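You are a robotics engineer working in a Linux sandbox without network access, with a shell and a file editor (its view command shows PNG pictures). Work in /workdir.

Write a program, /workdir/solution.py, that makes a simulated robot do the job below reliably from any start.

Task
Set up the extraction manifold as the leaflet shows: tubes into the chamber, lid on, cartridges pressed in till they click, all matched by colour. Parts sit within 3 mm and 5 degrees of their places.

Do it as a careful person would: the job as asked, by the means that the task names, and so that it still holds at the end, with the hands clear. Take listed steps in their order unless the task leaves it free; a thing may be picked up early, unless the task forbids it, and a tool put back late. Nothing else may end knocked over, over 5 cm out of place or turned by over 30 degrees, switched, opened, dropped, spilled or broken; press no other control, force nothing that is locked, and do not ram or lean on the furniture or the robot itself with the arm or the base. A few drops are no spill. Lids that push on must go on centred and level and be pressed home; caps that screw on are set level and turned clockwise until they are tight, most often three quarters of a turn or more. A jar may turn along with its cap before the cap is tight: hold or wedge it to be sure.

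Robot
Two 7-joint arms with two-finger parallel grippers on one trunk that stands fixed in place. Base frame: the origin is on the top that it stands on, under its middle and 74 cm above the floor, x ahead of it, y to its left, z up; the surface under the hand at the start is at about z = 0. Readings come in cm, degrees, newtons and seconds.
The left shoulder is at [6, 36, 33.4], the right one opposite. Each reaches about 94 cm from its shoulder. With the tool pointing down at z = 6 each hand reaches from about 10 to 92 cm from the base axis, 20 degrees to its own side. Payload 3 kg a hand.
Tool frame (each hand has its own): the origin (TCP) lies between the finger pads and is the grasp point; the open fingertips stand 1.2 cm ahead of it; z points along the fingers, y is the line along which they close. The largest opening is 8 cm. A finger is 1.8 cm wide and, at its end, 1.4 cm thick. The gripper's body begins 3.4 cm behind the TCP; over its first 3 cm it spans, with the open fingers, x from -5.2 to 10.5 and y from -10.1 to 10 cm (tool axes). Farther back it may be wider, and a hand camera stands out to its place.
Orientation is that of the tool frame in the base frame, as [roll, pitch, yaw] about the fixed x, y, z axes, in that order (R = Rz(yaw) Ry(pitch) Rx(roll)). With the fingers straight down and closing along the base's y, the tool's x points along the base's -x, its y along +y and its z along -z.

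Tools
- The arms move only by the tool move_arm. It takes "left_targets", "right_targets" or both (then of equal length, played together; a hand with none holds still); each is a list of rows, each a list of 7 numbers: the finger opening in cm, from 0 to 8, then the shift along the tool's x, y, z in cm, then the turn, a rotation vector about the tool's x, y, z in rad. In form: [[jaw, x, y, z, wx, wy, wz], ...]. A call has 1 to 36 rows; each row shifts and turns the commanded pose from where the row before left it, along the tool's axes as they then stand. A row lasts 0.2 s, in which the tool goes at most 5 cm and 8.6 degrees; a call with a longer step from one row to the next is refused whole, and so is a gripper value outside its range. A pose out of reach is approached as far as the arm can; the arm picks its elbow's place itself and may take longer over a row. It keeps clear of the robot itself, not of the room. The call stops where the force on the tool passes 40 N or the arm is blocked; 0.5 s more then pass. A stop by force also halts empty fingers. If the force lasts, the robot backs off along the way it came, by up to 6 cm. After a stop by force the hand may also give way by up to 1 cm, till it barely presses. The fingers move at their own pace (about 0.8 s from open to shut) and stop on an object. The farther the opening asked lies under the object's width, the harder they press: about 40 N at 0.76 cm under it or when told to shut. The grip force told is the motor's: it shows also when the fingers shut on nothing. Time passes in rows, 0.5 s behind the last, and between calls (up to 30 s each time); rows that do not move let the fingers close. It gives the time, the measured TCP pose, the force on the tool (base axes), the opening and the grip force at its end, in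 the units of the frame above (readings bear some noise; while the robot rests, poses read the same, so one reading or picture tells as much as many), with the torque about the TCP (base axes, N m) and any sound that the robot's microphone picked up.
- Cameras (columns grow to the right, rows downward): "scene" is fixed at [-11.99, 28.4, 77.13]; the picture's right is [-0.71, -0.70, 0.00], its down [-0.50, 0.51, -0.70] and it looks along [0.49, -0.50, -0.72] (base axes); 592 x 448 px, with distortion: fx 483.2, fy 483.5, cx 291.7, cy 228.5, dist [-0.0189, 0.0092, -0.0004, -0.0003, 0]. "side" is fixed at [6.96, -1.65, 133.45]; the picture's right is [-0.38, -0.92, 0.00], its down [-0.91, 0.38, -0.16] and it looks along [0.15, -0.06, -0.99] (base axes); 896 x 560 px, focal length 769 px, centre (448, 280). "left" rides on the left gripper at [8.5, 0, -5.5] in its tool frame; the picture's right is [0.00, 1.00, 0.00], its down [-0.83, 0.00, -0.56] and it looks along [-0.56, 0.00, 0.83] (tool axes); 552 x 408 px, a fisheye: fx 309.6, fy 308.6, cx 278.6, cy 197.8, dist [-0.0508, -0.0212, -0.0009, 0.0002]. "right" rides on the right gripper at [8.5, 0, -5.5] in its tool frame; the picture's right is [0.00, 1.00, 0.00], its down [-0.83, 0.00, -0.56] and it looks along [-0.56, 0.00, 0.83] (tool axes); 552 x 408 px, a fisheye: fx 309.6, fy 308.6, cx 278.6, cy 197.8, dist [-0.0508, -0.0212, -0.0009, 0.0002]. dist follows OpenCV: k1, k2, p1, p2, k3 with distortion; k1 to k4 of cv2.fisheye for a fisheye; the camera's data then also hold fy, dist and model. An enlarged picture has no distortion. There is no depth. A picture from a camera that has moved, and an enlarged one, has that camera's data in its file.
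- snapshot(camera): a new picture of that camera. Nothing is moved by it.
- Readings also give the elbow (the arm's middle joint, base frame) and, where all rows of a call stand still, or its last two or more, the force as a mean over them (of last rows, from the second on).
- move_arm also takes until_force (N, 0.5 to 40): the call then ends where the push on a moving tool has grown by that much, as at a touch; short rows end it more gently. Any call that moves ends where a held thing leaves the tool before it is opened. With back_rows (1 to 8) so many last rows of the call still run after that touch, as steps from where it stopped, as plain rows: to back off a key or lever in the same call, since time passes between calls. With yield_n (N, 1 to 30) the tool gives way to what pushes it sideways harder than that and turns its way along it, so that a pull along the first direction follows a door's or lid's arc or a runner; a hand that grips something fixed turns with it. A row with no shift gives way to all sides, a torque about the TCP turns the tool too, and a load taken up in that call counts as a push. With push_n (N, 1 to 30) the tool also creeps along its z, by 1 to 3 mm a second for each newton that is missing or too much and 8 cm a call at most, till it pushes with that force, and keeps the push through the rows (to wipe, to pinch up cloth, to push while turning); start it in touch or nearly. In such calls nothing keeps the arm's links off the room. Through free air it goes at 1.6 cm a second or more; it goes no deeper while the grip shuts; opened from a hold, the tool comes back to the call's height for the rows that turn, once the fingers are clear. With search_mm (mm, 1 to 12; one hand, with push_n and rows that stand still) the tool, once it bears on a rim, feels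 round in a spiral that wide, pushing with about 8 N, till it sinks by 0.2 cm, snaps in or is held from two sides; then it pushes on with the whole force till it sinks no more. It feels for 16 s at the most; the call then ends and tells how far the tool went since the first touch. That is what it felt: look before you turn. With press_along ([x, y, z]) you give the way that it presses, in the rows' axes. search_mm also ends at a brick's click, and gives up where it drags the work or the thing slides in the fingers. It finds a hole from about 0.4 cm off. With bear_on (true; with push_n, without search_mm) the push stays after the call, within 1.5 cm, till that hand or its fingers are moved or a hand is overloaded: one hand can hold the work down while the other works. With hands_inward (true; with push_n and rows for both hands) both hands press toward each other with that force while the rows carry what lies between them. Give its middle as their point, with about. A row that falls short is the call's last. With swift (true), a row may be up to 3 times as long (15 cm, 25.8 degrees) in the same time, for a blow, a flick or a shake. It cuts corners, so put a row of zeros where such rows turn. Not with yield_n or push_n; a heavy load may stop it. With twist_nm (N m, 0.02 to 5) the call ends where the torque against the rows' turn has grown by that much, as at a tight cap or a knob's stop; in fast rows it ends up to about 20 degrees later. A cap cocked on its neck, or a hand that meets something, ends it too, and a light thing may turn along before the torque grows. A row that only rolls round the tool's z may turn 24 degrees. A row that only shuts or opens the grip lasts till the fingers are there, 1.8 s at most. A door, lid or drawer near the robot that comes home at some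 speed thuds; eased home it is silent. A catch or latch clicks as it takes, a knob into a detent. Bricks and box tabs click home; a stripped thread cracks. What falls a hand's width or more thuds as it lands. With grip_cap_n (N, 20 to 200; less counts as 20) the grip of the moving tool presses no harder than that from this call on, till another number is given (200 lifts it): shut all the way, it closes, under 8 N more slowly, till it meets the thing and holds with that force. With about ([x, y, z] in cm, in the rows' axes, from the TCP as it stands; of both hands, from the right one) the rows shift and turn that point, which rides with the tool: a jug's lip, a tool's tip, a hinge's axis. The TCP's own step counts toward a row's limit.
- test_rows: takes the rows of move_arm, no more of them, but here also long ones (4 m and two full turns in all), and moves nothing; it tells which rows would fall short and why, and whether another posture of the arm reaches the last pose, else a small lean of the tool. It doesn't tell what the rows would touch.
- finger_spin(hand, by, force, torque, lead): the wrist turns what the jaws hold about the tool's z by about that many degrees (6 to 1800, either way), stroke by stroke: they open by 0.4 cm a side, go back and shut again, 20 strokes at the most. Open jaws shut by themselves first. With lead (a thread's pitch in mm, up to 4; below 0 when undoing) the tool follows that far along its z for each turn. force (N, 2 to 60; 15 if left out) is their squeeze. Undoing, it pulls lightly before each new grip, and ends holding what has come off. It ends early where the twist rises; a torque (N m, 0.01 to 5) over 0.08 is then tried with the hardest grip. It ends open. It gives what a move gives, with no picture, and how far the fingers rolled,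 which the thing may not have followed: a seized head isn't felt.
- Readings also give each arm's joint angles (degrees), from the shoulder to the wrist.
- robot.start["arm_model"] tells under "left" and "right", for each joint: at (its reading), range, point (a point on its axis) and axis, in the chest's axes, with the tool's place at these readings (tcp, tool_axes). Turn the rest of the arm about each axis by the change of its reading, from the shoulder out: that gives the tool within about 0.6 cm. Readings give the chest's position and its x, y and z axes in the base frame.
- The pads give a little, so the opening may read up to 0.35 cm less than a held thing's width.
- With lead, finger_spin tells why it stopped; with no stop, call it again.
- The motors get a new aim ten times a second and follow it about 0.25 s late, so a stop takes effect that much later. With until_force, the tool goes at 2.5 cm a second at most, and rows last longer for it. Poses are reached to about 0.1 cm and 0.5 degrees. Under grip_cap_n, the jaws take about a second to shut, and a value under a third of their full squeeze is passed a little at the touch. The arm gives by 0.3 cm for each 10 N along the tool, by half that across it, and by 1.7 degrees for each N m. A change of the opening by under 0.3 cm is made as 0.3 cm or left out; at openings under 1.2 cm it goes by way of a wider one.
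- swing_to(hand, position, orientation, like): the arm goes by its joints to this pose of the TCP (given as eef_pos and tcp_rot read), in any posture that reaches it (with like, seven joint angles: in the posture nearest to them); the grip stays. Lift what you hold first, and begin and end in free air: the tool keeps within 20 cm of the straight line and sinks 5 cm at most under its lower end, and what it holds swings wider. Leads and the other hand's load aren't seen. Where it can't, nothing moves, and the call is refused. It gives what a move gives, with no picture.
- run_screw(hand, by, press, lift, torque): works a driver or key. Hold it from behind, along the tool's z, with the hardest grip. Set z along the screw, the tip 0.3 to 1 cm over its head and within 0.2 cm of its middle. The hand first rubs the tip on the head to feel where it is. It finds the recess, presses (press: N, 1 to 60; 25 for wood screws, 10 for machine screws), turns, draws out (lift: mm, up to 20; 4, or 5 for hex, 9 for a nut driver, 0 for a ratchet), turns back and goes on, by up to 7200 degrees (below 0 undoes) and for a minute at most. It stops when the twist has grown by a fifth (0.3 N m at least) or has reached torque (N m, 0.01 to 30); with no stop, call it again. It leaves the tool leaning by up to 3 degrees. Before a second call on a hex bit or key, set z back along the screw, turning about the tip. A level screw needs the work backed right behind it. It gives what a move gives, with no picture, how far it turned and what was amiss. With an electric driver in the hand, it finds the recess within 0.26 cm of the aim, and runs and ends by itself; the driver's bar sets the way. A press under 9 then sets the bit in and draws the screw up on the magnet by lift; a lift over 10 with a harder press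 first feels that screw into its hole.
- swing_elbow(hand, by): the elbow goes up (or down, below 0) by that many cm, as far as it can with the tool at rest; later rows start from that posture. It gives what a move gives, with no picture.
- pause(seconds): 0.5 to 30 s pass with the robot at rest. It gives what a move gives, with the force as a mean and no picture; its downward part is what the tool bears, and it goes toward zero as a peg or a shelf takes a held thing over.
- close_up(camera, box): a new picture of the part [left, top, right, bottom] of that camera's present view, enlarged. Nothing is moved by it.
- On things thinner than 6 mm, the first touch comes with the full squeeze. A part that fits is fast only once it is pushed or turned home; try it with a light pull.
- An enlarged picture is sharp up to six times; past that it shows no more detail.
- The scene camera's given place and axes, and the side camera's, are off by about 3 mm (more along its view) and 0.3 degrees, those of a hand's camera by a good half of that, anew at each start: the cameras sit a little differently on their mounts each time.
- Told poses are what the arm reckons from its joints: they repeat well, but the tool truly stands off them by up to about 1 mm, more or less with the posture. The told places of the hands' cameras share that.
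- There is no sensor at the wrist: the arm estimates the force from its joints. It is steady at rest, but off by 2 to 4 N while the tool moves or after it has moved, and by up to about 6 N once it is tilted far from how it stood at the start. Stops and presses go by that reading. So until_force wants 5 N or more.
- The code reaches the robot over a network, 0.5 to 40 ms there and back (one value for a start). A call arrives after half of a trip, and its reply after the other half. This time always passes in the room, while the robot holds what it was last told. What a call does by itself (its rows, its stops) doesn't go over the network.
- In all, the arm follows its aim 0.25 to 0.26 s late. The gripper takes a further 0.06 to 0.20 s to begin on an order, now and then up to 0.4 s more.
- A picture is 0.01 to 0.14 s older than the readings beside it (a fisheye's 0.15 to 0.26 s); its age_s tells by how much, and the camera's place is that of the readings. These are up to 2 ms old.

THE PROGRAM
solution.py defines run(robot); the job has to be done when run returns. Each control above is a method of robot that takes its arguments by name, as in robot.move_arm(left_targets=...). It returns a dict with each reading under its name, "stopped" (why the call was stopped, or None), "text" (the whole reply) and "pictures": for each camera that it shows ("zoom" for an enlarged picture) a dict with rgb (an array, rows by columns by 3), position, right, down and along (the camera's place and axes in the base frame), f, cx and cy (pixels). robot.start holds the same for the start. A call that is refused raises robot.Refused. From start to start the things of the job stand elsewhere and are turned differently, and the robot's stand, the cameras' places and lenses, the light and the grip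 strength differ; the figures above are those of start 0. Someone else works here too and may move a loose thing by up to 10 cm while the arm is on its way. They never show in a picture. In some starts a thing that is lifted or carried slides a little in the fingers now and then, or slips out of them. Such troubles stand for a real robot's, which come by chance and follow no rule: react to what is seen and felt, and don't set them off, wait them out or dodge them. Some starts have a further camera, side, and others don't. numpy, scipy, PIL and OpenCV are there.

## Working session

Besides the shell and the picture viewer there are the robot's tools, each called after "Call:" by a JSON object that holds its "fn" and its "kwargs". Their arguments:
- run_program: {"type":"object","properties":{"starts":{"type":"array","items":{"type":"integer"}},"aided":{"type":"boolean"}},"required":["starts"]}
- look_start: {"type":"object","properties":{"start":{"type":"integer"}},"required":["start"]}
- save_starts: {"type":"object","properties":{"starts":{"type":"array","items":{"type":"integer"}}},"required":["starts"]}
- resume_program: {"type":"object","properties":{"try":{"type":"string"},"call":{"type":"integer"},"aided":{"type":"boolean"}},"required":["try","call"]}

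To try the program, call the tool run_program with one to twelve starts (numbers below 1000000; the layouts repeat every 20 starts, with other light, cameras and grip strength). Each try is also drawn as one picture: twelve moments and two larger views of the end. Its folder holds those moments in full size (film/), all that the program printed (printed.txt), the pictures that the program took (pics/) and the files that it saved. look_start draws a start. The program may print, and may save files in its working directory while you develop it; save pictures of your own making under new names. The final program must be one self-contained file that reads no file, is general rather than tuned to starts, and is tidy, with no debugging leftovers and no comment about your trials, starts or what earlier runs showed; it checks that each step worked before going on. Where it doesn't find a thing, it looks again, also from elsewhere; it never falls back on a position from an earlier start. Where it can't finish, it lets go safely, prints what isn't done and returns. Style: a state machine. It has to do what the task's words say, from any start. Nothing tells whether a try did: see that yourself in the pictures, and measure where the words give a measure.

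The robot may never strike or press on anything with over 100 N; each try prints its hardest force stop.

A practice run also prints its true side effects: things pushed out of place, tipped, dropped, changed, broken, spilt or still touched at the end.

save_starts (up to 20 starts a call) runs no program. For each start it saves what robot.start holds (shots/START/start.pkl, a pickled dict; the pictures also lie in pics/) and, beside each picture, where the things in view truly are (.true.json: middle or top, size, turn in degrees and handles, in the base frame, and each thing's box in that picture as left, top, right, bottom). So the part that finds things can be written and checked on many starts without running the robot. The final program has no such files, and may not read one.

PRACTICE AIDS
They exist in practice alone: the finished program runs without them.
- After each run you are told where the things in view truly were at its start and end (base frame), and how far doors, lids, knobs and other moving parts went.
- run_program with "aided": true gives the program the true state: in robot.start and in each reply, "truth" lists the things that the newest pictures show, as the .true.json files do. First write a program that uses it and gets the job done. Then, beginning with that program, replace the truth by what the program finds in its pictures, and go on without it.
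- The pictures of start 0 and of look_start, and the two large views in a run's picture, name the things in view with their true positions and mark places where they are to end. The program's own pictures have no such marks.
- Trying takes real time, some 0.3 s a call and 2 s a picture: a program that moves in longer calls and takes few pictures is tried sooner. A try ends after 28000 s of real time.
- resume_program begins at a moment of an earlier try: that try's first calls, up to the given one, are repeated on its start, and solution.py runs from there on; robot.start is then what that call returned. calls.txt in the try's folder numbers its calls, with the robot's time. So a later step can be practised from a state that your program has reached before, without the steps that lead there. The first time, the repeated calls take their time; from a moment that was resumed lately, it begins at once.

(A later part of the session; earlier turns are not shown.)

```bash
cd /workdir && ls && wc -l src/*.py dev/*.py && cat build.sh && cat src/a_geometry.py src/b_arm.py src/c_solids.py
```

```text
build.sh
data
dev
lay.py
lay2.py
pics
runs
shots
solution.py
src
start0
   106 src/a_geometry.py
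    77 src/b_arm.py
   100 src/c_solids.py
   189 src/d_pictures.py
   213 src/e_things.py
   142 src/f_search.py
   162 src/g_hands.py
   111 src/h_bench.py
   216 src/i_plans.py
    86 src/j_pilot.py
   301 src/k_job.py
    53 dev/ba.py
   102 dev/base.py
    36 dev/collect.py
    16 dev/grid.py
    79 dev/hooks.py
    34 dev/kin.py
    37 dev/lib.py
    13 dev/mont.py
    38 dev/shape.py
    24 dev/t_lying.py
    31 dev/t_plan.py
    20 dev/t_rod.py
    15 dev/t_survey.py
    20 dev/t_top.py
    19 dev/vis.py
  2240 total
#!/bin/bash
cd /workdir
if [ "$1" = final ]; then cat src/*.py > /tmp/sol.py; else cat src/*.py dev/hooks.py > /tmp/sol.py; fi
(cd /tmp && python3 -c "import sol") && cp /tmp/sol.py solution.py && echo built $(wc -l < solution.py)
"""Sets up the extraction manifold: tubes into the chamber, lid on, cartridges clicked in.

Everything is found with the two hand cameras, by fitting the outlines of the parts to the
pictures. Lengths are in cm, angles in degrees, poses are 4 x 4 matrices.
"""
import collections
import enum
import functools
import itertools

import cv2
import numpy as np
from scipy.ndimage import gaussian_filter1d
from scipy.spatial.transform import Rotation

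# --------------------------------------------------------------------------- geometry

UP = np.array([0.0, 0.0, 1.0])


def turn(axis, angle):
    """Rotation about one axis; an array of angles gives an array of poses."""
    a = np.radians(np.asarray(angle, float))
    i, j, k = {'x': (0, 1, 2), 'y': (1, 2, 0), 'z': (2, 0, 1)}[axis]
    pose = np.zeros(a.shape + (4, 4))
    pose[..., i, i] = pose[..., 3, 3] = 1
    pose[..., j, j] = pose[..., k, k] = np.cos(a)
    pose[..., k, j] = np.sin(a)
    pose[..., j, k] = -np.sin(a)
    return pose


def shift(x, y, z):
    pose = np.eye(4)
    pose[:3, 3] = x, y, z
    return pose


def inv(pose):
    return np.linalg.inv(pose)


def apply(pose, points):
    return np.asarray(points, float) @ pose[:3, :3].T + pose[:3, 3]


def unit(v):
    return v / (np.linalg.norm(v, axis=-1, keepdims=True) + 1e-12)


def twist(step):
    """The pose made of a shift and a rotation vector."""
    pose = shift(*step[:3])
    pose[:3, :3] = Rotation.from_rotvec(step[3:]).as_matrix()
    return pose


def step_between(a, b):
    """Shift and rotation vector that lead from a to b, in the axes of a."""
    d = inv(a) @ b
    return np.r_[d[:3, 3], Rotation.from_matrix(d[:3, :3]).as_rotvec()]


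def gap(a, b):
    """Distance and angle between two poses."""
    step = step_between(a, b)
    return np.linalg.norm(step[:3]), np.degrees(np.linalg.norm(step[3:]))


def blend(a, b, t):
    return a @ twist(step_between(a, b) * t)


def flat(x, y, z, yaw):
    return shift(x, y, z) @ turn('z', yaw)


def yaw_of(pose):
    return np.degrees(np.arctan2(pose[1, 0], pose[0, 0]))


def pointing_down(point, yaw=0.0, lean=0.0):
    """A tool pose; at yaw 0 its camera is toward -x, and a lean lowers the camera's side."""
    return flat(*point, yaw) @ turn('y', 180 - lean)


def squared(pose, side):
    """The pose spun about its z, so that its y comes nearest to the given side."""
    x = unit(np.cross(side, pose[:3, 2]))
    spun = pose.copy()
    spun[:3, 0], spun[:3, 1] = x, np.cross(pose[:3, 2], x)
    return spun


def raised(pose, height):
    return shift(0, 0, height) @ pose


def drawn_back(pose, distance):
    return pose @ shift(0, 0, -distance)


def tilt_between(a, b):
    """The angle between the z axes of two poses."""
    return np.degrees(np.arccos(np.clip(a[:3, 2] @ b[:3, 2], -1, 1)))


# --------------------------------------------------------------------------- the arms

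UPPER_ARM = np.array([8.25, 0.0, 31.6])
FOREARM = np.array([-8.25, 0.0, 38.4])
WRIST_TO_TOOL = np.array([-8.8, 0.0, 20.7])
RESTING = np.array([-25.0, -30.0, 0.0, 105.0, 0.0, 95.0, 0.0])


class Kinematics:
    """Forward and inverse kinematics of one arm."""

    def __init__(self, start, hand):
        model = start['arm_model'][hand]
        self.side = 1 if hand == 'left' else -1
        self.signs = np.where(np.arange(7) % 2, 1, -self.side)
        self.shoulder = np.add(start['chest position'], model['point'][0])
        self.low, self.high = np.array(model['range']).T

    def chain(self, joints):
        """The tool's pose, the elbow and the wrist."""
        q = np.asarray(joints) * self.signs
        upper = turn('z', q[..., 0]) @ turn('y', q[..., 1]) @ turn('z', q[..., 2])
        fore = upper @ turn('y', q[..., 3])
        hand = fore @ turn('z', q[..., 4]) @ turn('y', q[..., 5])
        elbow = self.shoulder + upper[..., :3, :3] @ UPPER_ARM
        wrist = elbow + fore[..., :3, :3] @ FOREARM
        pose = hand @ turn('z', q[..., 6])
        pose[..., :3, 3] = wrist + hand[..., :3, :3] @ WRIST_TO_TOOL
        return pose, elbow, wrist

    def postures(self, pose):
        """All sets of joint angles for a pose, sampled along the last joint."""
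        q7 = np.arange(self.low[6], self.high[6], 1.0) * self.signs[6]
        hand = (pose @ turn('z', -q7))[:, :3, :3]
        reach = pose[:3, 3] - hand @ WRIST_TO_TOOL - self.shoulder
        a, b = np.linalg.norm(UPPER_ARM), np.linalg.norm(FOREARM)
        bend = ((reach ** 2).sum(1) - a * a - b * b) / (2 * a * b)
        straight = np.arctan2(*UPPER_ARM[::2]) - np.arctan2(*FOREARM[::2])
        q4 = np.degrees(straight + np.arccos(np.clip(bend, -1, 1)))
        in_fore = turn('y', -q4)[:, :3, :3] @ UPPER_ARM + FOREARM
        in_hand = np.einsum('nji,nj->ni', hand, reach)
        sine = -in_hand[:, 1] / in_fore[:, 0]
        ok = (np.abs(bend) < 1) & (np.abs(sine) < 1)
        hand, q4, q7, in_fore, in_hand = hand[ok], q4[ok], q7[ok], in_fore[ok], in_hand[ok]
        roll = np.degrees(np.arcsin(sine[ok]))
        found = []
        for q5 in (roll, (360 - roll) % 360 - 180):
            q6 = np.degrees(np.arctan2(in_fore[:, 0] * np.cos(np.radians(q5)), in_fore[:, 2])
                            - np.arctan2(in_hand[:, 0], in_hand[:, 2]))
            q6 = (q6 + 107) % 360 - 107
            upper = hand @ (turn('y', -q6) @ turn('z', -q5) @ turn('y', -q4))[:, :3, :3]
            for s in (1, -1):
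                q1 = np.degrees(np.arctan2(s * upper[:, 1, 2], s * upper[:, 0, 2]))
                q2 = s * np.degrees(np.arccos(np.clip(upper[:, 2, 2], -1, 1)))
                q3 = np.degrees(np.arctan2(s * upper[:, 2, 1], -s * upper[:, 2, 0]))
                found.append(np.stack([q1, q2, q3, q4, q5, q6, q7], 1) * self.signs)
        found = np.vstack(found)
        return found[((found > self.low) & (found < self.high)).all(1)]

    def strain(self, q):
        """How awkward a posture is: twisted, near a joint's end or nearly stretched out."""
        room = np.minimum(q - self.low, self.high - q)
        room[..., 3] = np.minimum(room[..., 3], (q[..., 3] - 30) / 1.5)
        tight = (np.maximum(0, 1 - room / 18) ** 2).sum(-1) + 50 * (room.min(-1) < 3)
        return (q[..., 2] / 45) ** 2 + (q[..., 4] / 110) ** 2 + 4 * tight

    def solve(self, pose, near=None):
        """The easiest posture for a pose and its strain; None where there is no good one."""
        q = self.postures(pose)
        if not len(q):
            return None, np.inf
        strain = self.strain(q)
        cost = strain if near is None else strain + (((q - near) / 50) ** 2).sum(1)
        best = np.argmin(cost)
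        return (q[best], strain[best]) if strain[best] < 6 else (None, np.inf)



# --------------------------------------------------------------------------- solids

class Solid:
    """A box, or with a radius a cylinder along its z."""

    def __init__(self, pose, half, radius=0.0):
        self.pose, self.back, self.half, self.radius = pose, inv(pose), np.array(half), radius
        self.extent = self.half + [radius, radius, 0]
        span = np.abs(pose[:3, :3]) @ self.extent
        self.low, self.high = pose[:3, 3] - span, pose[:3, 3] + span

    def moved(self, pose):
        return Solid(pose @ self.pose, self.half, self.radius)

    def own_distance(self, local):
        q = np.abs(local) - self.half
        across = (np.hypot(np.maximum(q[..., 0], 0), np.maximum(q[..., 1], 0))
                  + np.minimum(np.maximum(q[..., 0], q[..., 1]), 0) - self.radius)
        return (np.hypot(np.maximum(across, 0), np.maximum(q[..., 2], 0))
                + np.minimum(np.maximum(across, q[..., 2]), 0))

    def distance(self, points):
        return self.own_distance(apply(self.back, points))

    def hides(self, eye, points, margin=0.0):
        """Which of the points lie behind this solid, seen from the eye."""
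        origin = apply(self.back, eye)
        ray = apply(self.back, points) - origin + 1e-9
        ends = (np.array([-1, 1])[:, None, None] * (self.extent + margin) - origin) / ray
        enter, leave = np.maximum(ends.min(0).max(1), 0), np.minimum(ends.max(0).min(1), 1)
        hit = enter < leave
        if self.radius and hit.any():
            nearest = -(ray[:, :2] @ origin[:2]) / (ray[:, :2] ** 2).sum(1)
            spot = origin[:2] + np.clip(nearest, enter, leave)[:, None] * ray[:, :2]
            hit &= np.hypot(*spot.T) < self.radius + margin
        return hit

    def skin(self, spacing):
        """Points all over the surface."""
        axes = [np.linspace(-e, e, int(np.ceil(2 * e / spacing)) + 1) for e in self.extent]
        grid = np.stack(np.meshgrid(*axes), -1).reshape(-1, 3)
        grid = grid[np.isclose(np.abs(grid), self.extent).any(1)]
        if self.radius:
            grid[:, :2] /= np.maximum(1, np.hypot(*grid[:, :2].T) / self.radius)[:, None]
        return apply(self.pose, grid)


def box(x, y, z):
    """A box by its spans along the three axes."""
    spans = np.array([x, y, z], float)
    return Solid(shift(*spans.mean(1)), np.ptp(spans, axis=1) / 2)


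def cylinder(radius, low, high, x=0.0, y=0.0):
    return Solid(shift(x, y, (low + high) / 2), (0, 0, (high - low) / 2), radius)


def placed(solids, pose):
    return [solid.moved(pose) for solid in solids]


def near(solids, points, margin):
    """The solids that may come within the margin of the points."""
    low, high = points.min(0) - margin, points.max(0) + margin
    return [solid for solid in solids if (solid.low < high).all() and (solid.high > low).all()]


def clearance(points, solids, enough=3.0):
    """The least distance from the points to the solids, as far as it is under 'enough'."""
    points = np.atleast_2d(points)
    return min([enough] + [solid.distance(points).min() for solid in near(solids, points, enough)])


def finger_solids(opening):
    solids = []
    for side in (1, -1):
        finger = shift(0, side * opening / 2, 0) @ turn('z', 90 - 90 * side)
        slope = shift(0, 1.42, -0.3) @ turn('x', 30)
        solids += placed([box((-0.9, 0.9), (0, 1.42), (-0.55, 1.2)),
                          box((-1.0, 1.0), (-0.8, 0), (-3.4, 0)).moved(slope)], finger)
    return solids


PALM = [box((-2.5, 2.5), (-10.1, 10.1), (-11.5, -3.4)),
        box((-5.3, -2.4), (-1.8, 1.8), (-8.6, -4.2)),
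        box((2.4, 10.7), (-1.8, 1.8), (-9.6, -4.1)),
        cylinder(4.8, -24, -11.5),
        box((-3, 3), (0, 9.2), (-15.5, -11.5))]
PALM_SKIN = np.vstack([solid.skin(1.3 if solid.pose[2, 3] > -10 else 2.5) for solid in PALM])


@functools.cache
def finger_skin(opening):
    return np.vstack([solid.skin(0.45) for solid in finger_solids(opening)])


def hand_skin(opening):
    return np.vstack([PALM_SKIN, finger_skin(round(opening, 1))])
```

```bash
cd /workdir && cat src/d_pictures.py src/e_things.py
```

```text
# --------------------------------------------------------------------------- pictures

COLOURS = ('blue', 'green', 'yellow', 'red')
TINTS = {'blue': (-0.3, -0.7, 1.0), 'green': (-0.7, 1.0, -0.3), 'yellow': (0.5, 0.5, -1.0),
         'red': (1.0, -0.7, -0.3), 'mint': (-2.0, 2.0, 0.0), 'light': (0.5, 0.5, 0.5),
         'dark': (-0.5, -0.5, -0.5), 'slate': (-1.2, -0.4, 0.8), 'any': (0.6, 0.6, 0.6)}
HUES = {'blue': (206, 240), 'green': (108, 155), 'yellow': (30, 58), 'red': (350, 378)}
FAINTEST = {'blue': 40, 'green': 22, 'yellow': 34, 'red': 38}


def edges(points, tangents, outward, tint):
    """Points of an outline; the tint is stronger on their inner side, 'any' on either."""
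    columns = np.broadcast_arrays(points, tangents, outward, np.array(TINTS[tint]))
    return np.c_[np.hstack(columns), np.full(len(points), tint == 'any')]


def line(a, b, outward, tint, count=8):
    along_it = ((np.arange(count) + 0.5) / count)[:, None]
    return edges(a + along_it * np.subtract(b, a), np.subtract(b, a), outward, tint)


def arc(centre, radius, tint, outward=(1, 0), middle=0.0, half=np.pi, count=24):
    """Part of a level circle; outward is given as (away from the centre, up)."""
    count = int(round(count * half / np.pi))
    angles = middle + half * (2 * np.arange(count) + 1 - count) / max(count, 1)
    spokes = np.stack([np.cos(angles), np.sin(angles), 0 * angles], 1)
    return edges(centre + radius * spokes, np.cross(UP, spokes),
                 outward[0] * spokes + outward[1] * UP, tint)


def frame(x, y, z, tint, outward=1, count=14):
    """A level rectangle by its half sizes."""
    corners = np.array([[x, y, z], [-x, y, z], [-x, -y, z], [x, -y, z]])
    return np.vstack([line(a, b, outward * (a + b) * [1, 1, 0], tint, count)
                      for a, b in zip(corners, np.roll(corners, 1, 0))])


class Barrel:
    """The lines that an upright cylinder shows to an eye."""

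    def __init__(self, eye, radius, x=0.0):
        self.radius, self.foot = radius, np.array([x, 0.0, 0.0])
        self.facing = np.arctan2(eye[1], eye[0] - x)
        self.half = np.arccos(min(1.0, radius / (np.hypot(eye[0] - x, eye[1]) + 1e-9)))

    def sides(self, low, high, tint, count=6):
        spokes = [np.array([np.cos(a), np.sin(a), 0]) for a in
                  (self.facing - self.half, self.facing + self.half)]
        return np.vstack([line(self.foot + self.radius * s + low * UP,
                               self.foot + self.radius * s + high * UP, s, tint,
                               count * (self.half > 0.3)) for s in spokes])

    def front(self, z, up, tint):
        return arc(self.foot + z * UP, self.radius, tint, (0, up), self.facing, 0.85 * self.half)

    def rear(self, z, up, tint):
        return arc(self.foot + z * UP, self.radius, tint, (0, up), self.facing + np.pi,
                   np.pi - 1.1 * self.half)


class Picture:
    """An enlarged, white-balanced picture with the camera's pose and what blocks its view."""

    def __init__(self, data, pose, gains, blockers=()):
        self.rgb = data['rgb'].astype(np.float32) * np.float32(gains)
        self.pose, self.back, self.eye = pose, inv(pose), pose[:3, 3]
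        self.focal, self.centre = data['f'], np.array([data['cx'], data['cy']]) - 0.5
        self.blockers = list(blockers)
        self.patches = functools.cache(self.find_patches)

    def project(self, points):
        local = apply(self.back, points)
        return self.centre + self.focal * local[..., :2] / np.maximum(local[..., 2:], 1e-3)

    def rays(self, pixels):
        local = np.c_[(pixels - self.centre) / self.focal, np.ones(len(pixels))]
        return unit(local @ self.pose[:3, :3].T)

    def on_level(self, pixels, height):
        rays = self.rays(pixels)
        return self.eye + rays * (height - self.eye[2]) / np.minimum(rays[:, 2:], -1e-3)

    def shows(self, points, solids=()):
        pixels = self.project(points)
        shown = ((pixels > 4) & (pixels < np.array(self.rgb.shape[1::-1]) - 5)).all(1)
        for solid in [*self.blockers, *solids]:
            if shown.any():
                shown[shown] = ~solid.hides(self.eye, points[shown], 0.04)
        return shown

    def colour_at(self, points):
        pixels = self.project(points).astype(np.float32)
        return cv2.remap(self.rgb, pixels[..., 0], pixels[..., 1], cv2.INTER_LINEAR,
                         borderMode=cv2.BORDER_REPLICATE)

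    def find_patches(self, colour):
        """The middles of the patches of one colour."""
        hue, saturation, value = cv2.split(cv2.cvtColor(
            cv2.GaussianBlur(self.rgb, (0, 0), 1.0), cv2.COLOR_RGB2HSV))
        first, last = HUES[colour]
        chroma = saturation * value * ((hue - first) % 360 < last - first)
        found = []
        for least in FAINTEST[colour] * np.array([1, 1.6, 2.3]):
            mask = (chroma > least).astype(np.uint8)
            _, _, stats, middles = cv2.connectedComponentsWithStats(mask)
            area = stats[1:, cv2.CC_STAT_AREA] / self.focal ** 2
            found.append(middles[1:][(area > 1e-4) & (area < 0.1)])
        return np.vstack(found)

    def trace(self, thing, pose, solids):
        """The visible points of a thing's outline, the direction across it, and its tints."""
        rows = thing.outline(apply(inv(pose), self.eye))
        points = apply(pose, rows[:, :3])
        across = unit(np.cross(points - self.eye, rows[:, 3:6] @ pose[:3, :3].T))
        across *= np.sign((across * (rows[:, 6:9] @ pose[:3, :3].T)).sum(1))[:, None]
        shown = self.shows(points, solids)
        return points[shown], across[shown], rows[shown, 9:12], rows[shown, 12] > 0

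    def profiles(self, trace, offsets):
        points, across, tints, _ = trace
        colours = self.colour_at(points[:, None] + offsets[..., None] * across[:, None])
        return (colours * tints[:, None]).sum(-1)

    def match(self, trace, reach):
        """Offsets from an outline to the best edges, their strength, and cm to a pixel."""
        grain = np.linalg.norm(trace[0] - self.eye, axis=1) / self.focal
        steps = np.linspace(-1, 1, 25)
        reach = np.maximum(reach, 5 * grain)
        fall = -4 * gaussian_filter1d(self.profiles(trace, reach[:, None] * steps), 1.6, order=1,
                                      mode='nearest')
        fall = np.where(trace[3][:, None], np.abs(fall), fall)
        peaks = (fall[:, 1:-1] >= fall[:, :-2]) & (fall[:, 1:-1] >= fall[:, 2:])
        best = 1 + np.argmax(peaks * fall[:, 1:-1] * (1 - 0.6 * steps[1:-1] ** 2), 1)
        before, peak, after = (fall[np.arange(len(best)), best + i] for i in (-1, 0, 1))
        between = np.clip((before - after) / np.minimum(before - 2 * peak + after, -1e-6), -1, 1)
        strength = np.clip((peak * peaks.any(1) - 4) / 14, 0, 1)
        return reach * (steps[best] + between / 24), strength, reach, grain


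def contrast(thing, pose, pictures):
    """A quick measure of how well a thing at this pose agrees with the pictures' colours."""
    total = 0.0
    for picture in pictures:
        trace = picture.trace(thing, pose, ())
        if len(trace[0]):
            inner, outer = picture.profiles(trace, np.array([[-0.22, 0.22]])).T
            step = np.where(trace[3], 0.5 * np.abs(inner - outer), inner - outer)
            total += (np.clip(step / 40, -1, 1) - 0.1).sum()
    return total


def fit(thing, guess, pictures, slack, solids=(), reach=0.5):
    """Lays a thing's outline on the edges in the pictures.

    The slack tells how far off the guess may be, along and about its own axes. Gives the
    pose, the share of the visible outline that lies on edges, and that number of points.
    """
    prior = np.diag(1 / np.r_[slack[:3], np.radians(slack[3:])] ** 2)
    views = []
    for picture in pictures:
        points = picture.trace(thing, guess, ())[0]
        if len(points):
            views.append((picture, [solid for solid in solids
                                    if solid.hides(picture.eye, points[::4], 1.0).any()]))
    pose, hits, count = guess, 0.0, 0
    for span in reach * np.array([1, 0.7, 0.4, 0.2, 0.1, 0.05]):
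        found = []
        for picture, in_the_way in views:
            trace = picture.trace(thing, pose, in_the_way)
            if len(trace[0]):
                found.append(np.column_stack([*trace[:2], *picture.match(trace, span)]))
        if not found:
            return guess, 0.0, 0.0
        found = np.vstack(found)
        points, across = apply(inv(pose), found[:, :3]), found[:, 3:6] @ pose[:3, :3]
        offset, strength, width, grain = found[:, 6:].T
        slope = np.c_[across, np.cross(points, across)]
        drift, step = step_between(guess, pose), np.zeros(6)
        for softness in (0.6, 0.4, 0.25, 0.25):
            miss = (offset - slope @ step) / (softness * width)
            weight = strength / (1 + miss ** 2) ** 2 / (0.3 * width + 0.01) ** 2
            step = np.linalg.solve(slope.T * weight @ slope + prior,
                                   slope.T * weight @ offset - prior @ drift)
        pose = pose @ twist(step)
        hits = (strength / (1 + ((offset - slope @ step) / (1.2 * grain + 0.02)) ** 4)).sum()
        count = len(offset)
    return pose, hits / count, hits


# --------------------------------------------------------------------------- the things

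PLACES = {'red': -6.0, 'yellow': -2.0, 'green': 2.0, 'blue': 6.0}
RESTS, LOOSE = (0.5, 0.5, 0.06, 0.2, 0.2, 5), (0.7, 0.7, 0.7, 12, 12, 5)


class Pads:
    """The open finger pads as their own camera should see them."""

    def __init__(self, mount):
        rows = []
        for side in (1, -1):
            for a, b, outward in (((-0.88, 4.05, -0.52), (-0.88, 4.75, -0.52), (-1, 0, 0)),
                                  ((-0.88, 4.0, -0.48), (-0.88, 4.0, 0.05), (0, -1, 0)),
                                  ((0.88, 4.1, 0.99), (0.88, 4.75, 0.99), (0, 0, 1)),
                                  ((0.88, 4.955, -0.4), (0.88, 4.955, 0.75), (0, 1, 0)),
                                  ((-0.8, 4.82, -0.52), (0.7, 4.82, -0.52), (0, 1, 0))):
                a, b, outward = np.array([a, b, outward]) * [1, side, 1]
                rows.append(line(apply(inv(mount), a), apply(inv(mount), b),
                                 outward @ mount[:3, :3], 'dark', 12))
        self.rows = np.vstack(rows)

    def outline(self, eye):
        return self.rows


class Thing:
    """Something on the bench: its pose once it is found, its outline and its solids."""
    MIDDLE, SHARE = (0, 0, 0), 0.35
    solids = ()
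    opaque = True

    def __init__(self, name, colour=None):
        self.name, self.colour, self.pose = name, colour, None

    def body(self):
        return [] if self.pose is None else placed(self.solids, self.pose)

    def skin(self):
        return np.vstack([solid.skin(0.9) for solid in self.solids])

    def settle(self, pose):
        """A guess of its pose set onto its support, and how far that may be off."""
        return flat(*pose[:2, 3], 0, yaw_of(pose)), RESTS

    def agrees(self, pose, share, hits, pictures):
        """Whether a fit is good enough to be believed."""
        return share > self.SHARE and hits > 25

    def mistakable(self, pose):
        """Other poses in which it looks much the same."""
        return []


class Board(Thing):
    """A slate-blue plate with something standing on it."""
    TOP, HALF = 0.8, (0, 0)

    def outline(self, eye):
        return frame(*self.HALF, self.TOP - 0.1, 'slate')


class Holder(Board):
    HALF = 9.5, 4
    solids = [box((-9.5, 9.5), (-4, 4), (0, Board.TOP)), box((-8.5, 8.5), (-1.7, 1.7), (0, 3.4))]


class Tray(Board):
    HALF, PEGS = (10, 7.2), [(x, 5.2) for x in (-6.6, -2.2, 2.2, 6.6)]
    solids = ([box((-10, 10), (-7.2, 7.2), (0, Board.TOP))]
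              + [cylinder(0.75, 0, 1.9, *peg) for peg in PEGS])

    def outline(self, eye):
        return np.vstack([super().outline(eye)]
                         + [arc((*peg, 1.9), 0.25, 'dark', count=6) for peg in self.PEGS])

    def mistakable(self, pose):
        return [pose @ turn('z', 180)]


class Leaflet(Thing):
    """Its frame is at its lower front edge, with x into the stand."""
    LEAN, WIDTH = 30, 42

    def span(self, low, high):
        """Covers wherever the sheet can reach, given the part of it that was seen."""
        sheet = box((-0.2, 12), (min(low, high - self.WIDTH) - 0.5,
                                 max(high, low + self.WIDTH) + 0.5), (-1, 31))
        self.solids = [sheet.moved(turn('y', self.LEAN))]


class Chamber(Thing):
    RACK, RIM = 4.62, 9.6
    opaque = False
    solids = [box((-9, 9), (3.5, 4), (0, RIM)), box((-9, 9), (-4, -3.5), (0, RIM)),
              box((8.5, 9), (-4, 4), (0, RIM)), box((-9, -8.5), (-4, 4), (0, RIM)),
              box((-9.4, 9.4), (-4.4, 4.4), (0, 1)), box((9, 13), (-2.4, 2.4), (3, 9))]

    def outline(self, eye):
        rows = [frame(9.02, 4.02, 9.55, 'mint'), frame(8.38, 3.38, 9.55, 'mint', -1)]
        for colour, x in PLACES.items():
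            rows += [arc((x, 0, self.RACK), 1.475, colour),
                     arc((x, 0, self.RACK), 1.0, colour, (-1, 0), count=12)]
        return np.vstack(rows)


class Lid(Thing):
    """Its frame is under its lip. It is taken by its two middle ports."""
    PLATE, BAR, PORT = 1.4, 2.63, 3.57
    SEAT, SHARE = 9.0, 0.5
    WIDTH, OPEN_TO_TAKE, OPEN_TO_LEAVE, SPINS = 5.4, 6.6, 6.4, (0,)
    PLAY = 0.06, 0.25, 0.25, 4, 1, 3
    VANTAGE, POISE, FOOT, TOLERANCE = 10.5, 1.6, (0, 0, 0), 0.07
    solids = ([box((-9, 9), (-4, 4), (0, PLATE)), box((-8, 8), (-1.3, 1.3), (PLATE, BAR))]
              + [cylinder(0.7, 2.6, 3.6, x) for x in PLACES.values()])

    def settle(self, pose):
        for support in (0, Board.TOP, self.SEAT):
            if abs(pose[2, 3] - support) < 0.25 and tilt_between(pose, np.eye(4)) < 2:
                return flat(*pose[:2, 3], support, yaw_of(pose)), RESTS
        return pose, LOOSE

    def top_grips(self, lean):
        tips = 1.2 * np.cos(np.radians(lean)) + 0.9 * abs(np.sin(np.radians(lean)))
        return [pointing_down((0, 0, self.BAR + 0.14 + tips), yaw, lean) for yaw in (90, -90)]

    def centred(self, held):
        """Its pose in the tool's frame once the pads have shut on it."""
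        return shift(0, -held[1, 3], 0) @ held

    def outline(self, eye):
        rows = [frame(9.05, 4.01, 1.23, 'any', count=6)]
        for colour, x in PLACES.items():
            port = Barrel(eye, 0.672, x)
            rows += [port.rear(self.PORT, 1, colour), port.front(self.BAR, -1, colour),
                     port.sides(self.BAR, self.PORT, colour, 3)]
        return np.vstack(rows)


class Rod(Thing):
    """A tube or a cartridge. Its frame is at its mouth, with z out of it."""
    RADIUS, STORED = 0.8, 8.3
    WIDTH, OPEN_TO_TAKE, SPINS = 1.6, 3.2, range(0, 360, 15)
    PLAY = 0.3, 0.04, 0.25, 0.6, 3, 1

    def settle(self, pose):
        return pose, (0.5, 0.5, 0.1, 2, 2, 1) if pose[2, 2] > 0.98 else (*LOOSE[:5], 1)

    def top_grips(self, lean):
        return [pointing_down((0, 0, -self.GRIP), 0, lean)]

    def centred(self, held):
        """Its pose in the tool's frame once the pads have shut on it."""
        x, _, z = held[:3, 2]
        return shift(held[0, 3], 0, held[2, 3]) @ turn('y', np.degrees(np.arctan2(x, z)))

    def mistakable(self, pose):
        middle = shift(*self.MIDDLE)
        return [] if pose[2, 2] > 0.7 else [pose @ middle @ turn('x', 180) @ inv(middle)]

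    def agrees(self, pose, share, hits, pictures):
        band = apply(pose, self.MIDDLE)
        return super().agrees(pose, share, hits, pictures) and any(
            (np.linalg.norm(np.cross(band - p.eye, p.rays(p.patches(self.colour))), axis=1) < 1.1).any()
            for p in pictures)


class Tube(Rod):
    LENGTH, BAND = 7.5, (-2.27, -0.73)
    MIDDLE, SEAT, SHARE = (0, 0, -1.5), 8.55, 0.42
    GRIP, OPEN_TO_LEAVE = 0.4, 2.2
    VANTAGE, POISE, FOOT, TOLERANCE = 10.5, 4.6, (0, 0, -LENGTH), 0.12
    opaque = False
    solids = [cylinder(Rod.RADIUS, -LENGTH, 0)]

    def outline(self, eye):
        band, glass = Barrel(eye, 0.805), Barrel(eye, 0.76)
        low, high = self.BAND
        ball = (0.8 - self.LENGTH) * UP
        view = unit(eye - ball)
        side = unit(np.cross(UP, view))
        angles = np.linspace(-1.2, 1.2, 9)[:, None]
        spokes = np.cos(angles) * np.cross(side, view) + np.sin(angles) * side
        return np.vstack([band.sides(low, high, self.colour, 8),
                          band.front(low, -1, self.colour), band.front(high, 1, self.colour),
                          arc((0, 0, 0), 0.78, 'any', count=16), glass.sides(ball[2], low, 'any'),
                          edges(ball + 0.76 * spokes, np.cross(view, spokes), spokes, 'any')])


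class Cartridge(Rod):
    LENGTH, BAND, BODY = 7.3, (-3.4, -1.45), -6.4
    MIDDLE, SEAT, SHARE = (0, 0, -2.4), 10.05, 0.52
    GRIP, OPEN_TO_LEAVE = 1.4, 2.8
    VANTAGE, POISE, FOOT, TOLERANCE = 4.0, 1.35, (0, 0, -LENGTH), 0.06
    ENTERED = 0.72
    FLANGE = cylinder(1.05, -0.2, 0)
    solids = [FLANGE, cylinder(Rod.RADIUS, BODY, 0), cylinder(0.2, -LENGTH, BODY)]

    def outline(self, eye):
        band, body, flange, tip = (Barrel(eye, radius) for radius in (0.795, 0.795, 1.053, 0.19))
        low, high = self.BAND
        barrel = np.vstack([band.sides(low, high, self.colour, 8),
                            band.front(low, -1, self.colour), band.front(high, 1, self.colour),
                            body.sides(self.BODY, low, 'any'), body.front(self.BODY, -1, 'any')])
        nose = tip.sides(-self.LENGTH, self.BODY, 'any', 6)
        rows = [barrel[~self.FLANGE.hides(eye, barrel[:, :3], 0.05)],
                nose[~self.solids[1].hides(eye, nose[:, :3], 0.05)], flange.front(-0.05, 1, 'any')]
        if eye[2] > 0.3 * np.hypot(*eye[:2]):
            rows += [arc((0, 0, 0), 0.62, 'dark', count=16), flange.rear(-0.05, 1, 'any')]
        return np.vstack(rows)
```

```bash
cd /workdir && cat src/f_search.py src/g_hands.py
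```

```text
# --------------------------------------------------------------------------- finding things

def spots(pictures, colour, height, solids, radius=0.0):
    """Places at this height where the pictures agree on a patch that no solid explains.

    With a radius, the patch is taken to be on the near side of an upright cylinder.
    """
    seen = []
    for picture in pictures:
        patches = picture.patches(colour)
        patches = patches[picture.shows(picture.on_level(patches, 0), solids)]
        points = picture.on_level(patches, height)
        seen.append(points + 0.8 * radius * unit((points - picture.eye) * [1, 1, 0]))
    points = np.vstack(seen)
    points = points[(np.abs(points[:, :2] - [32, 0]) < [28, 65]).all(1)]
    views, votes, pull = np.zeros(len(points)), np.zeros(len(points)), np.zeros_like(points)
    for picture, own in zip(pictures, seen):
        views += picture.shows(picture.on_level(picture.project(points), 0), solids)
        if len(own) and len(points):
            misses = own[np.linalg.norm(own - points[:, None], axis=2).argmin(1)] - points
            vote = np.maximum(0, 1 - (misses ** 2).sum(1) / 1.8)
            votes += vote
            pull += vote[:, None] * misses
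    found = []
    for i in np.argsort(-votes):
        point = points[i] + pull[i] / votes[i]
        agreed = views[i] < 3 or votes[i] > 1.4
        if agreed and all(np.linalg.norm(point - other) > 0.6 for other in found):
            found.append(point)
    return found


def row_guesses(pictures, foot, height, solids):
    """Poses for a thing at height 'foot' that bears the four colours in a row."""
    found = {colour: spots(pictures, colour, foot + height, solids) for colour in COLOURS}
    for a, b in itertools.combinations(COLOURS, 2):
        for p, q in itertools.product(found[a], found[b]):
            axis = unit(p - q)
            if abs(np.linalg.norm(p - q) - (PLACES[a] - PLACES[b])) < 0.7:
                x, y, _ = (p + q - axis * (PLACES[a] + PLACES[b])) / 2
                yield flat(x, y, foot, np.degrees(np.arctan2(axis[1], axis[0])))


def rod_guesses(pictures, rod, solids):
    """Poses for a tube or cartridge that stands in its holder or lies."""
    band = np.mean(rod.BAND)
    for point in spots(pictures, rod.colour, rod.STORED + band, solids, rod.RADIUS):
        yield shift(*point[:2], rod.STORED)
    for height in (1.0, 1.9):
        for point in spots(pictures, rod.colour, height, solids):
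            lying = [flat(*point, yaw) @ turn('y', 90) @ shift(0, 0, -band)
                     for yaw in range(0, 180, 15)]
            pose = max(lying, key=lambda pose: contrast(rod, pose, pictures))
            yield pose
            yield from rod.mistakable(pose)


def best_fit(thing, guesses, pictures, solids, taken=(), tries=24):
    """Fits the most promising guesses; gives the best pose, or None where none agrees."""
    tried, fits = [], []

    def attempt(guess):
        guess, slack = thing.settle(guess)
        pose, share, hits = fit(thing, guess, pictures, slack, solids)
        if share > 0.6 * thing.SHARE and gap(guess, pose)[0] > 0.25:
            pose, share, hits = fit(thing, pose, pictures, slack, solids)
        good = (thing.agrees(pose, share, hits, pictures)
                and clearance(apply(pose, thing.MIDDLE), taken) > 0)
        fits.append((good, share ** 2 * hits, pose))

    for guess in sorted(guesses, key=lambda pose: -contrast(thing, pose, pictures)):
        gaps = [gap(guess, other) for other in tried]
        if len(tried) < tries and all(d > 0.6 or a > 4 for d, a in gaps):
            tried.append(guess)
            attempt(guess)
    for _, _, pose in sorted(fits, key=lambda found: found[:2])[-3:]:
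        for other in thing.mistakable(pose):
            attempt(other)
    good, _, pose = max(fits, key=lambda found: found[:2], default=(False, 0, None))
    return pose if good else None


def board_guesses(pictures, board, taken):
    """Poses at which the pictures show a slate-blue border of the board's size."""
    cell, corner = 0.4, np.array([0.0, -70.0])
    grid = np.stack(np.meshgrid(np.arange(160), np.arange(350), indexing='ij'), -1) * cell + corner
    points = np.dstack([grid, np.full(grid.shape[:2], board.TOP)])
    votes, views = np.zeros((2, *grid.shape[:2]), np.float32)
    for picture in pictures:
        shown = picture.shows(points.reshape(-1, 3)).reshape(votes.shape)
        red, green, blue = cv2.split(picture.colour_at(points))
        bluish = np.clip((blue - red - 3) / (0.12 * blue + 1), 0, 1)
        votes += shown * bluish * (abs(red + blue - 2 * green) < 15)
        views += shown
    slate = votes / np.maximum(views, 1.5)
    for solid in taken:
        slate[solid.distance(points) < 0.5] = 0
    patch = (np.indices((71, 71, 1)).transpose(1, 2, 3, 0)[:, :, 0] - [35, 35, 0]) * cell
    for yaw in range(0, 180, 5):
        beyond = (np.abs(apply(turn('z', -yaw), patch)[..., :2]) - board.HALF).max(-1)
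        border = np.where(np.abs(beyond) < 1.2, -np.sign(beyond), 0).astype(np.float32)
        match = cv2.filter2D(slate, -1, border / (border > 0).sum())
        peaks = (match == cv2.dilate(match, np.ones((31, 31)))) & (match > 0.15)
        yield from (flat(x, y, 0, yaw) for x, y in grid[peaks])


def landmarks(pictures):
    """Points above the bench that two pictures both show, from the texture round them."""
    sift, matcher = cv2.SIFT_create(1500), cv2.BFMatcher(crossCheck=True)
    marked = [(p, *sift.detectAndCompute(np.uint8(np.clip(p.rgb.mean(2), 0, 255)), None))
              for p in pictures]
    found = [np.zeros((0, 3))]
    for (a, keys_a, looks_a), (b, keys_b, looks_b) in itertools.combinations(marked, 2):
        if keys_a and keys_b and np.linalg.norm(b.eye - a.eye) > 3:
            pairs = matcher.match(looks_a, looks_b)
            u = a.rays(np.array([keys_a[m.queryIdx].pt for m in pairs]))
            v = b.rays(np.array([keys_b[m.trainIdx].pt for m in pairs]))
            normal = np.cross(u, v)
            depth = (np.cross(b.eye - a.eye, v) * normal).sum(1) / ((normal ** 2).sum(1) + 1e-9)
            points = a.eye + depth[:, None] * u
            meet = np.abs(unit(normal) @ (b.eye - a.eye)) < 0.15
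            found.append(points[meet & (points[:, 2] > 1) & (points[:, 2] < 27)])
    return np.vstack(found)


def find_leaflet(leaflet, pictures):
    """Finds the leaflet as the leaning plane that holds the most landmarks."""
    points = landmarks(pictures)
    points = points[(points[:, 0] > 25) & (points[:, 0] < 80)]
    most = 15
    for yaw in range(-50, 51) if len(points) else ():
        local = apply(turn('z', -yaw), points)
        foot = local[:, 0] - local[:, 2] * np.tan(np.radians(leaflet.LEAN))
        near = np.abs(foot[:, None] - foot) < 0.3
        on_it = near[near.sum(1).argmax()]
        if on_it.sum() > most:
            most = on_it.sum()
            leaflet.pose = turn('z', yaw) @ shift(np.median(foot[on_it]), 0, 0)
            leaflet.span(*np.percentile(local[on_it, 1], [1, 99]))
    return most > 15


# --------------------------------------------------------------------------- the hands

class Trouble(Exception):
    """A step did not go as it should."""


class Arm:
    """One arm with its gripper and camera, and the part that it carries."""

    def __init__(self, robot, hand, readings):
        self.robot, self.hand, self.readings = robot, hand, readings
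        self.kinematics = Kinematics(robot.start, hand)
        self.side = self.kinematics.side
        self.lens = robot.start['pictures'][hand]
        camera = shift(*self.lens['position'])
        camera[:3, :3] = np.transpose([self.lens[axis] for axis in ('right', 'down', 'along')])
        self.mount = inv(self.pose) @ camera
        self.gains = None
        self.opening, self.gripped = 8.0, 0.0
        self.part = self.held = None
        self.parked = self.still = self.calibrated = False

    @property
    def pose(self):
        pose = shift(*self.readings[self.hand + '_eef_pos'])
        angles = self.readings[self.hand + '_tcp_rot']
        pose[:3, :3] = Rotation.from_euler('xyz', angles, degrees=True).as_matrix()
        return pose

    @property
    def joints(self):
        return np.array(self.readings[self.hand + '_joint angles'])

    @property
    def width(self):
        return self.readings[self.hand + '_grip_width']

    def body(self):
        return placed(PALM + finger_solids(self.width), self.pose)

    def skin(self):
        """Points all over the hand and its part, in the tool's frame."""
        skin = hand_skin(self.width)
        return skin if self.part is None else np.vstack([skin, apply(self.held, self.part.skin)])

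    def call(self, control, **arguments):
        try:
            reply = getattr(self.robot, control)(**arguments)
        except self.robot.Refused as refusal:
            raise Trouble(f'the {self.hand} arm refused a move: {refusal}')
        self.readings.update(reply)
        self.still = control == 'pause'
        if self.part is not None:
            part = self.part
            part.pose = self.pose @ self.held
            if self.width < self.gripped - 0.7:
                self.part = part.pose = None
                raise Trouble(f'the {part.name} slipped out of the fingers')
        return reply

    def follow(self, poses, pace=4.0, **limits):
        """Goes through the poses by 'pace' cm a row; gives the last reply."""
        rows, at = [], self.pose
        for goal in poses:
            distance, angle = gap(at, goal)
            count = int(np.ceil(max(distance / pace, angle / 8, 1)))
            stops = [blend(at, goal, i / count) for i in range(count + 1)]
            rows += [[self.opening, *step_between(a, b).tolist()] for a, b in zip(stops, stops[1:])]
            at = goal
        self.parked = False
        for first in range(0, len(rows), 36):
            reply = self.call('move_arm', **{self.hand + '_targets': rows[first:first + 36]},
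                              **limits)
            if reply['stopped']:
                break
        return reply

    def swing(self, pose, posture):
        angles = Rotation.from_matrix(pose[:3, :3]).as_euler('xyz', degrees=True)
        self.call('swing_to', hand=self.hand, position=pose[:3, 3].tolist(),
                  orientation=angles.tolist(), like=posture.tolist())

    def is_at(self, pose, within=0.4):
        distance, angle = gap(self.pose, pose)
        return distance < within and angle < 3

    def creep(self, *poses):
        """Goes slowly through poses near things, and backs off from any touch."""
        start = self.pose
        if self.follow(poses, 0.5, until_force=9)['stopped'] and not self.is_at(poses[-1], 0.25):
            gone = gap(start, self.pose)[0]
            self.follow([blend(self.pose, start, min(1.0, 1.5 / (gone + 0.01)))], 1.0)
            raise Trouble(f'the {self.hand} hand touched something on its way')
        if not self.is_at(poses[-1]):
            raise Trouble(f'the {self.hand} hand fell short')

    def press(self, depth, force, pace):
        """Goes straight down until the push has grown by the force; gives the reply."""
        return self.follow([raised(self.pose, -depth)], pace, until_force=force)

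    def set_fingers(self, opening):
        self.opening = opening
        self.follow([self.pose])

    def grasp(self, part, width):
        """Shuts the fingers, which have to stop at the part's width."""
        opening = self.opening
        self.set_fingers(0.0)
        if abs(self.width - width) > 0.35:
            self.set_fingers(opening)
            raise Trouble(f'the fingers missed the {part.name}')
        self.part, self.held, self.gripped = part, inv(self.pose) @ part.pose, self.width

    def release(self, opening):
        self.part = None
        self.set_fingers(opening)

    def window(self, points, margin):
        """The box in the fisheye picture that holds the points with a margin in cm."""
        local = apply(inv(self.pose @ self.mount), np.atleast_2d(points))
        off_axis = np.hypot(local[:, :1], local[:, 1:2]) + 1e-9
        angle = np.arctan2(off_axis, local[:, 2:])
        angle *= 1 + self.lens['dist'][0] * angle ** 2 + self.lens['dist'][1] * angle ** 4
        pixels = [self.lens['cx'], self.lens['cy']] + self.lens['f'] * angle * local[:, :2] / off_axis
        border = self.lens['f'] * margin / np.linalg.norm(local, axis=1, keepdims=True)
        low = np.clip((pixels - border).min(0), [70, 0], [420, 320])
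        high = np.clip((pixels + border).max(0), low + 60, [484, 384])
        return [int(v) for v in (*low, *high)]

    def zoom(self, window):
        if not self.still:
            self.call('pause', seconds=0.5)
        return self.robot.close_up(camera=self.hand, box=window)['pictures']['zoom']

    def develop(self, data, tool):
        return Picture(data, tool @ self.mount, self.gains, placed(finger_solids(self.width), tool))

    def look(self, points, margin=1.0):
        data = self.zoom(self.window(points, margin))
        return self.develop(data, self.pose)

    def calibrate(self):
        """Finds how the camera sits on its mount, from the sight of the open finger pads."""
        windows = [self.window(apply(self.pose, [0, y, 0.2]), 1.7) for y in (-4.4, 4.4)]
        pictures = [Picture(self.zoom(window), np.eye(4), 1) for window in windows]
        pose, share, _ = fit(Pads(self.mount), np.eye(4), pictures, [0.18] * 6)
        if share > 0.8:
            self.mount, self.calibrated = self.mount @ inv(pose), True

    def refit(self, picture):
        """Measures how the part sits in the fingers, where it may have slid."""
        part = self.part
        for reach in (0.4, 0.9):
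            guess = self.pose @ part.centred(self.held)
            pose, share, hits = fit(part, guess, [picture], np.multiply(part.PLAY, reach / 0.4),
                                    reach=reach)
            if part.agrees(pose, share, hits, [picture]):
                part.pose, self.held = pose, inv(self.pose) @ pose
                return
        raise Trouble(f'the {part.name} is not seen in the fingers')
```

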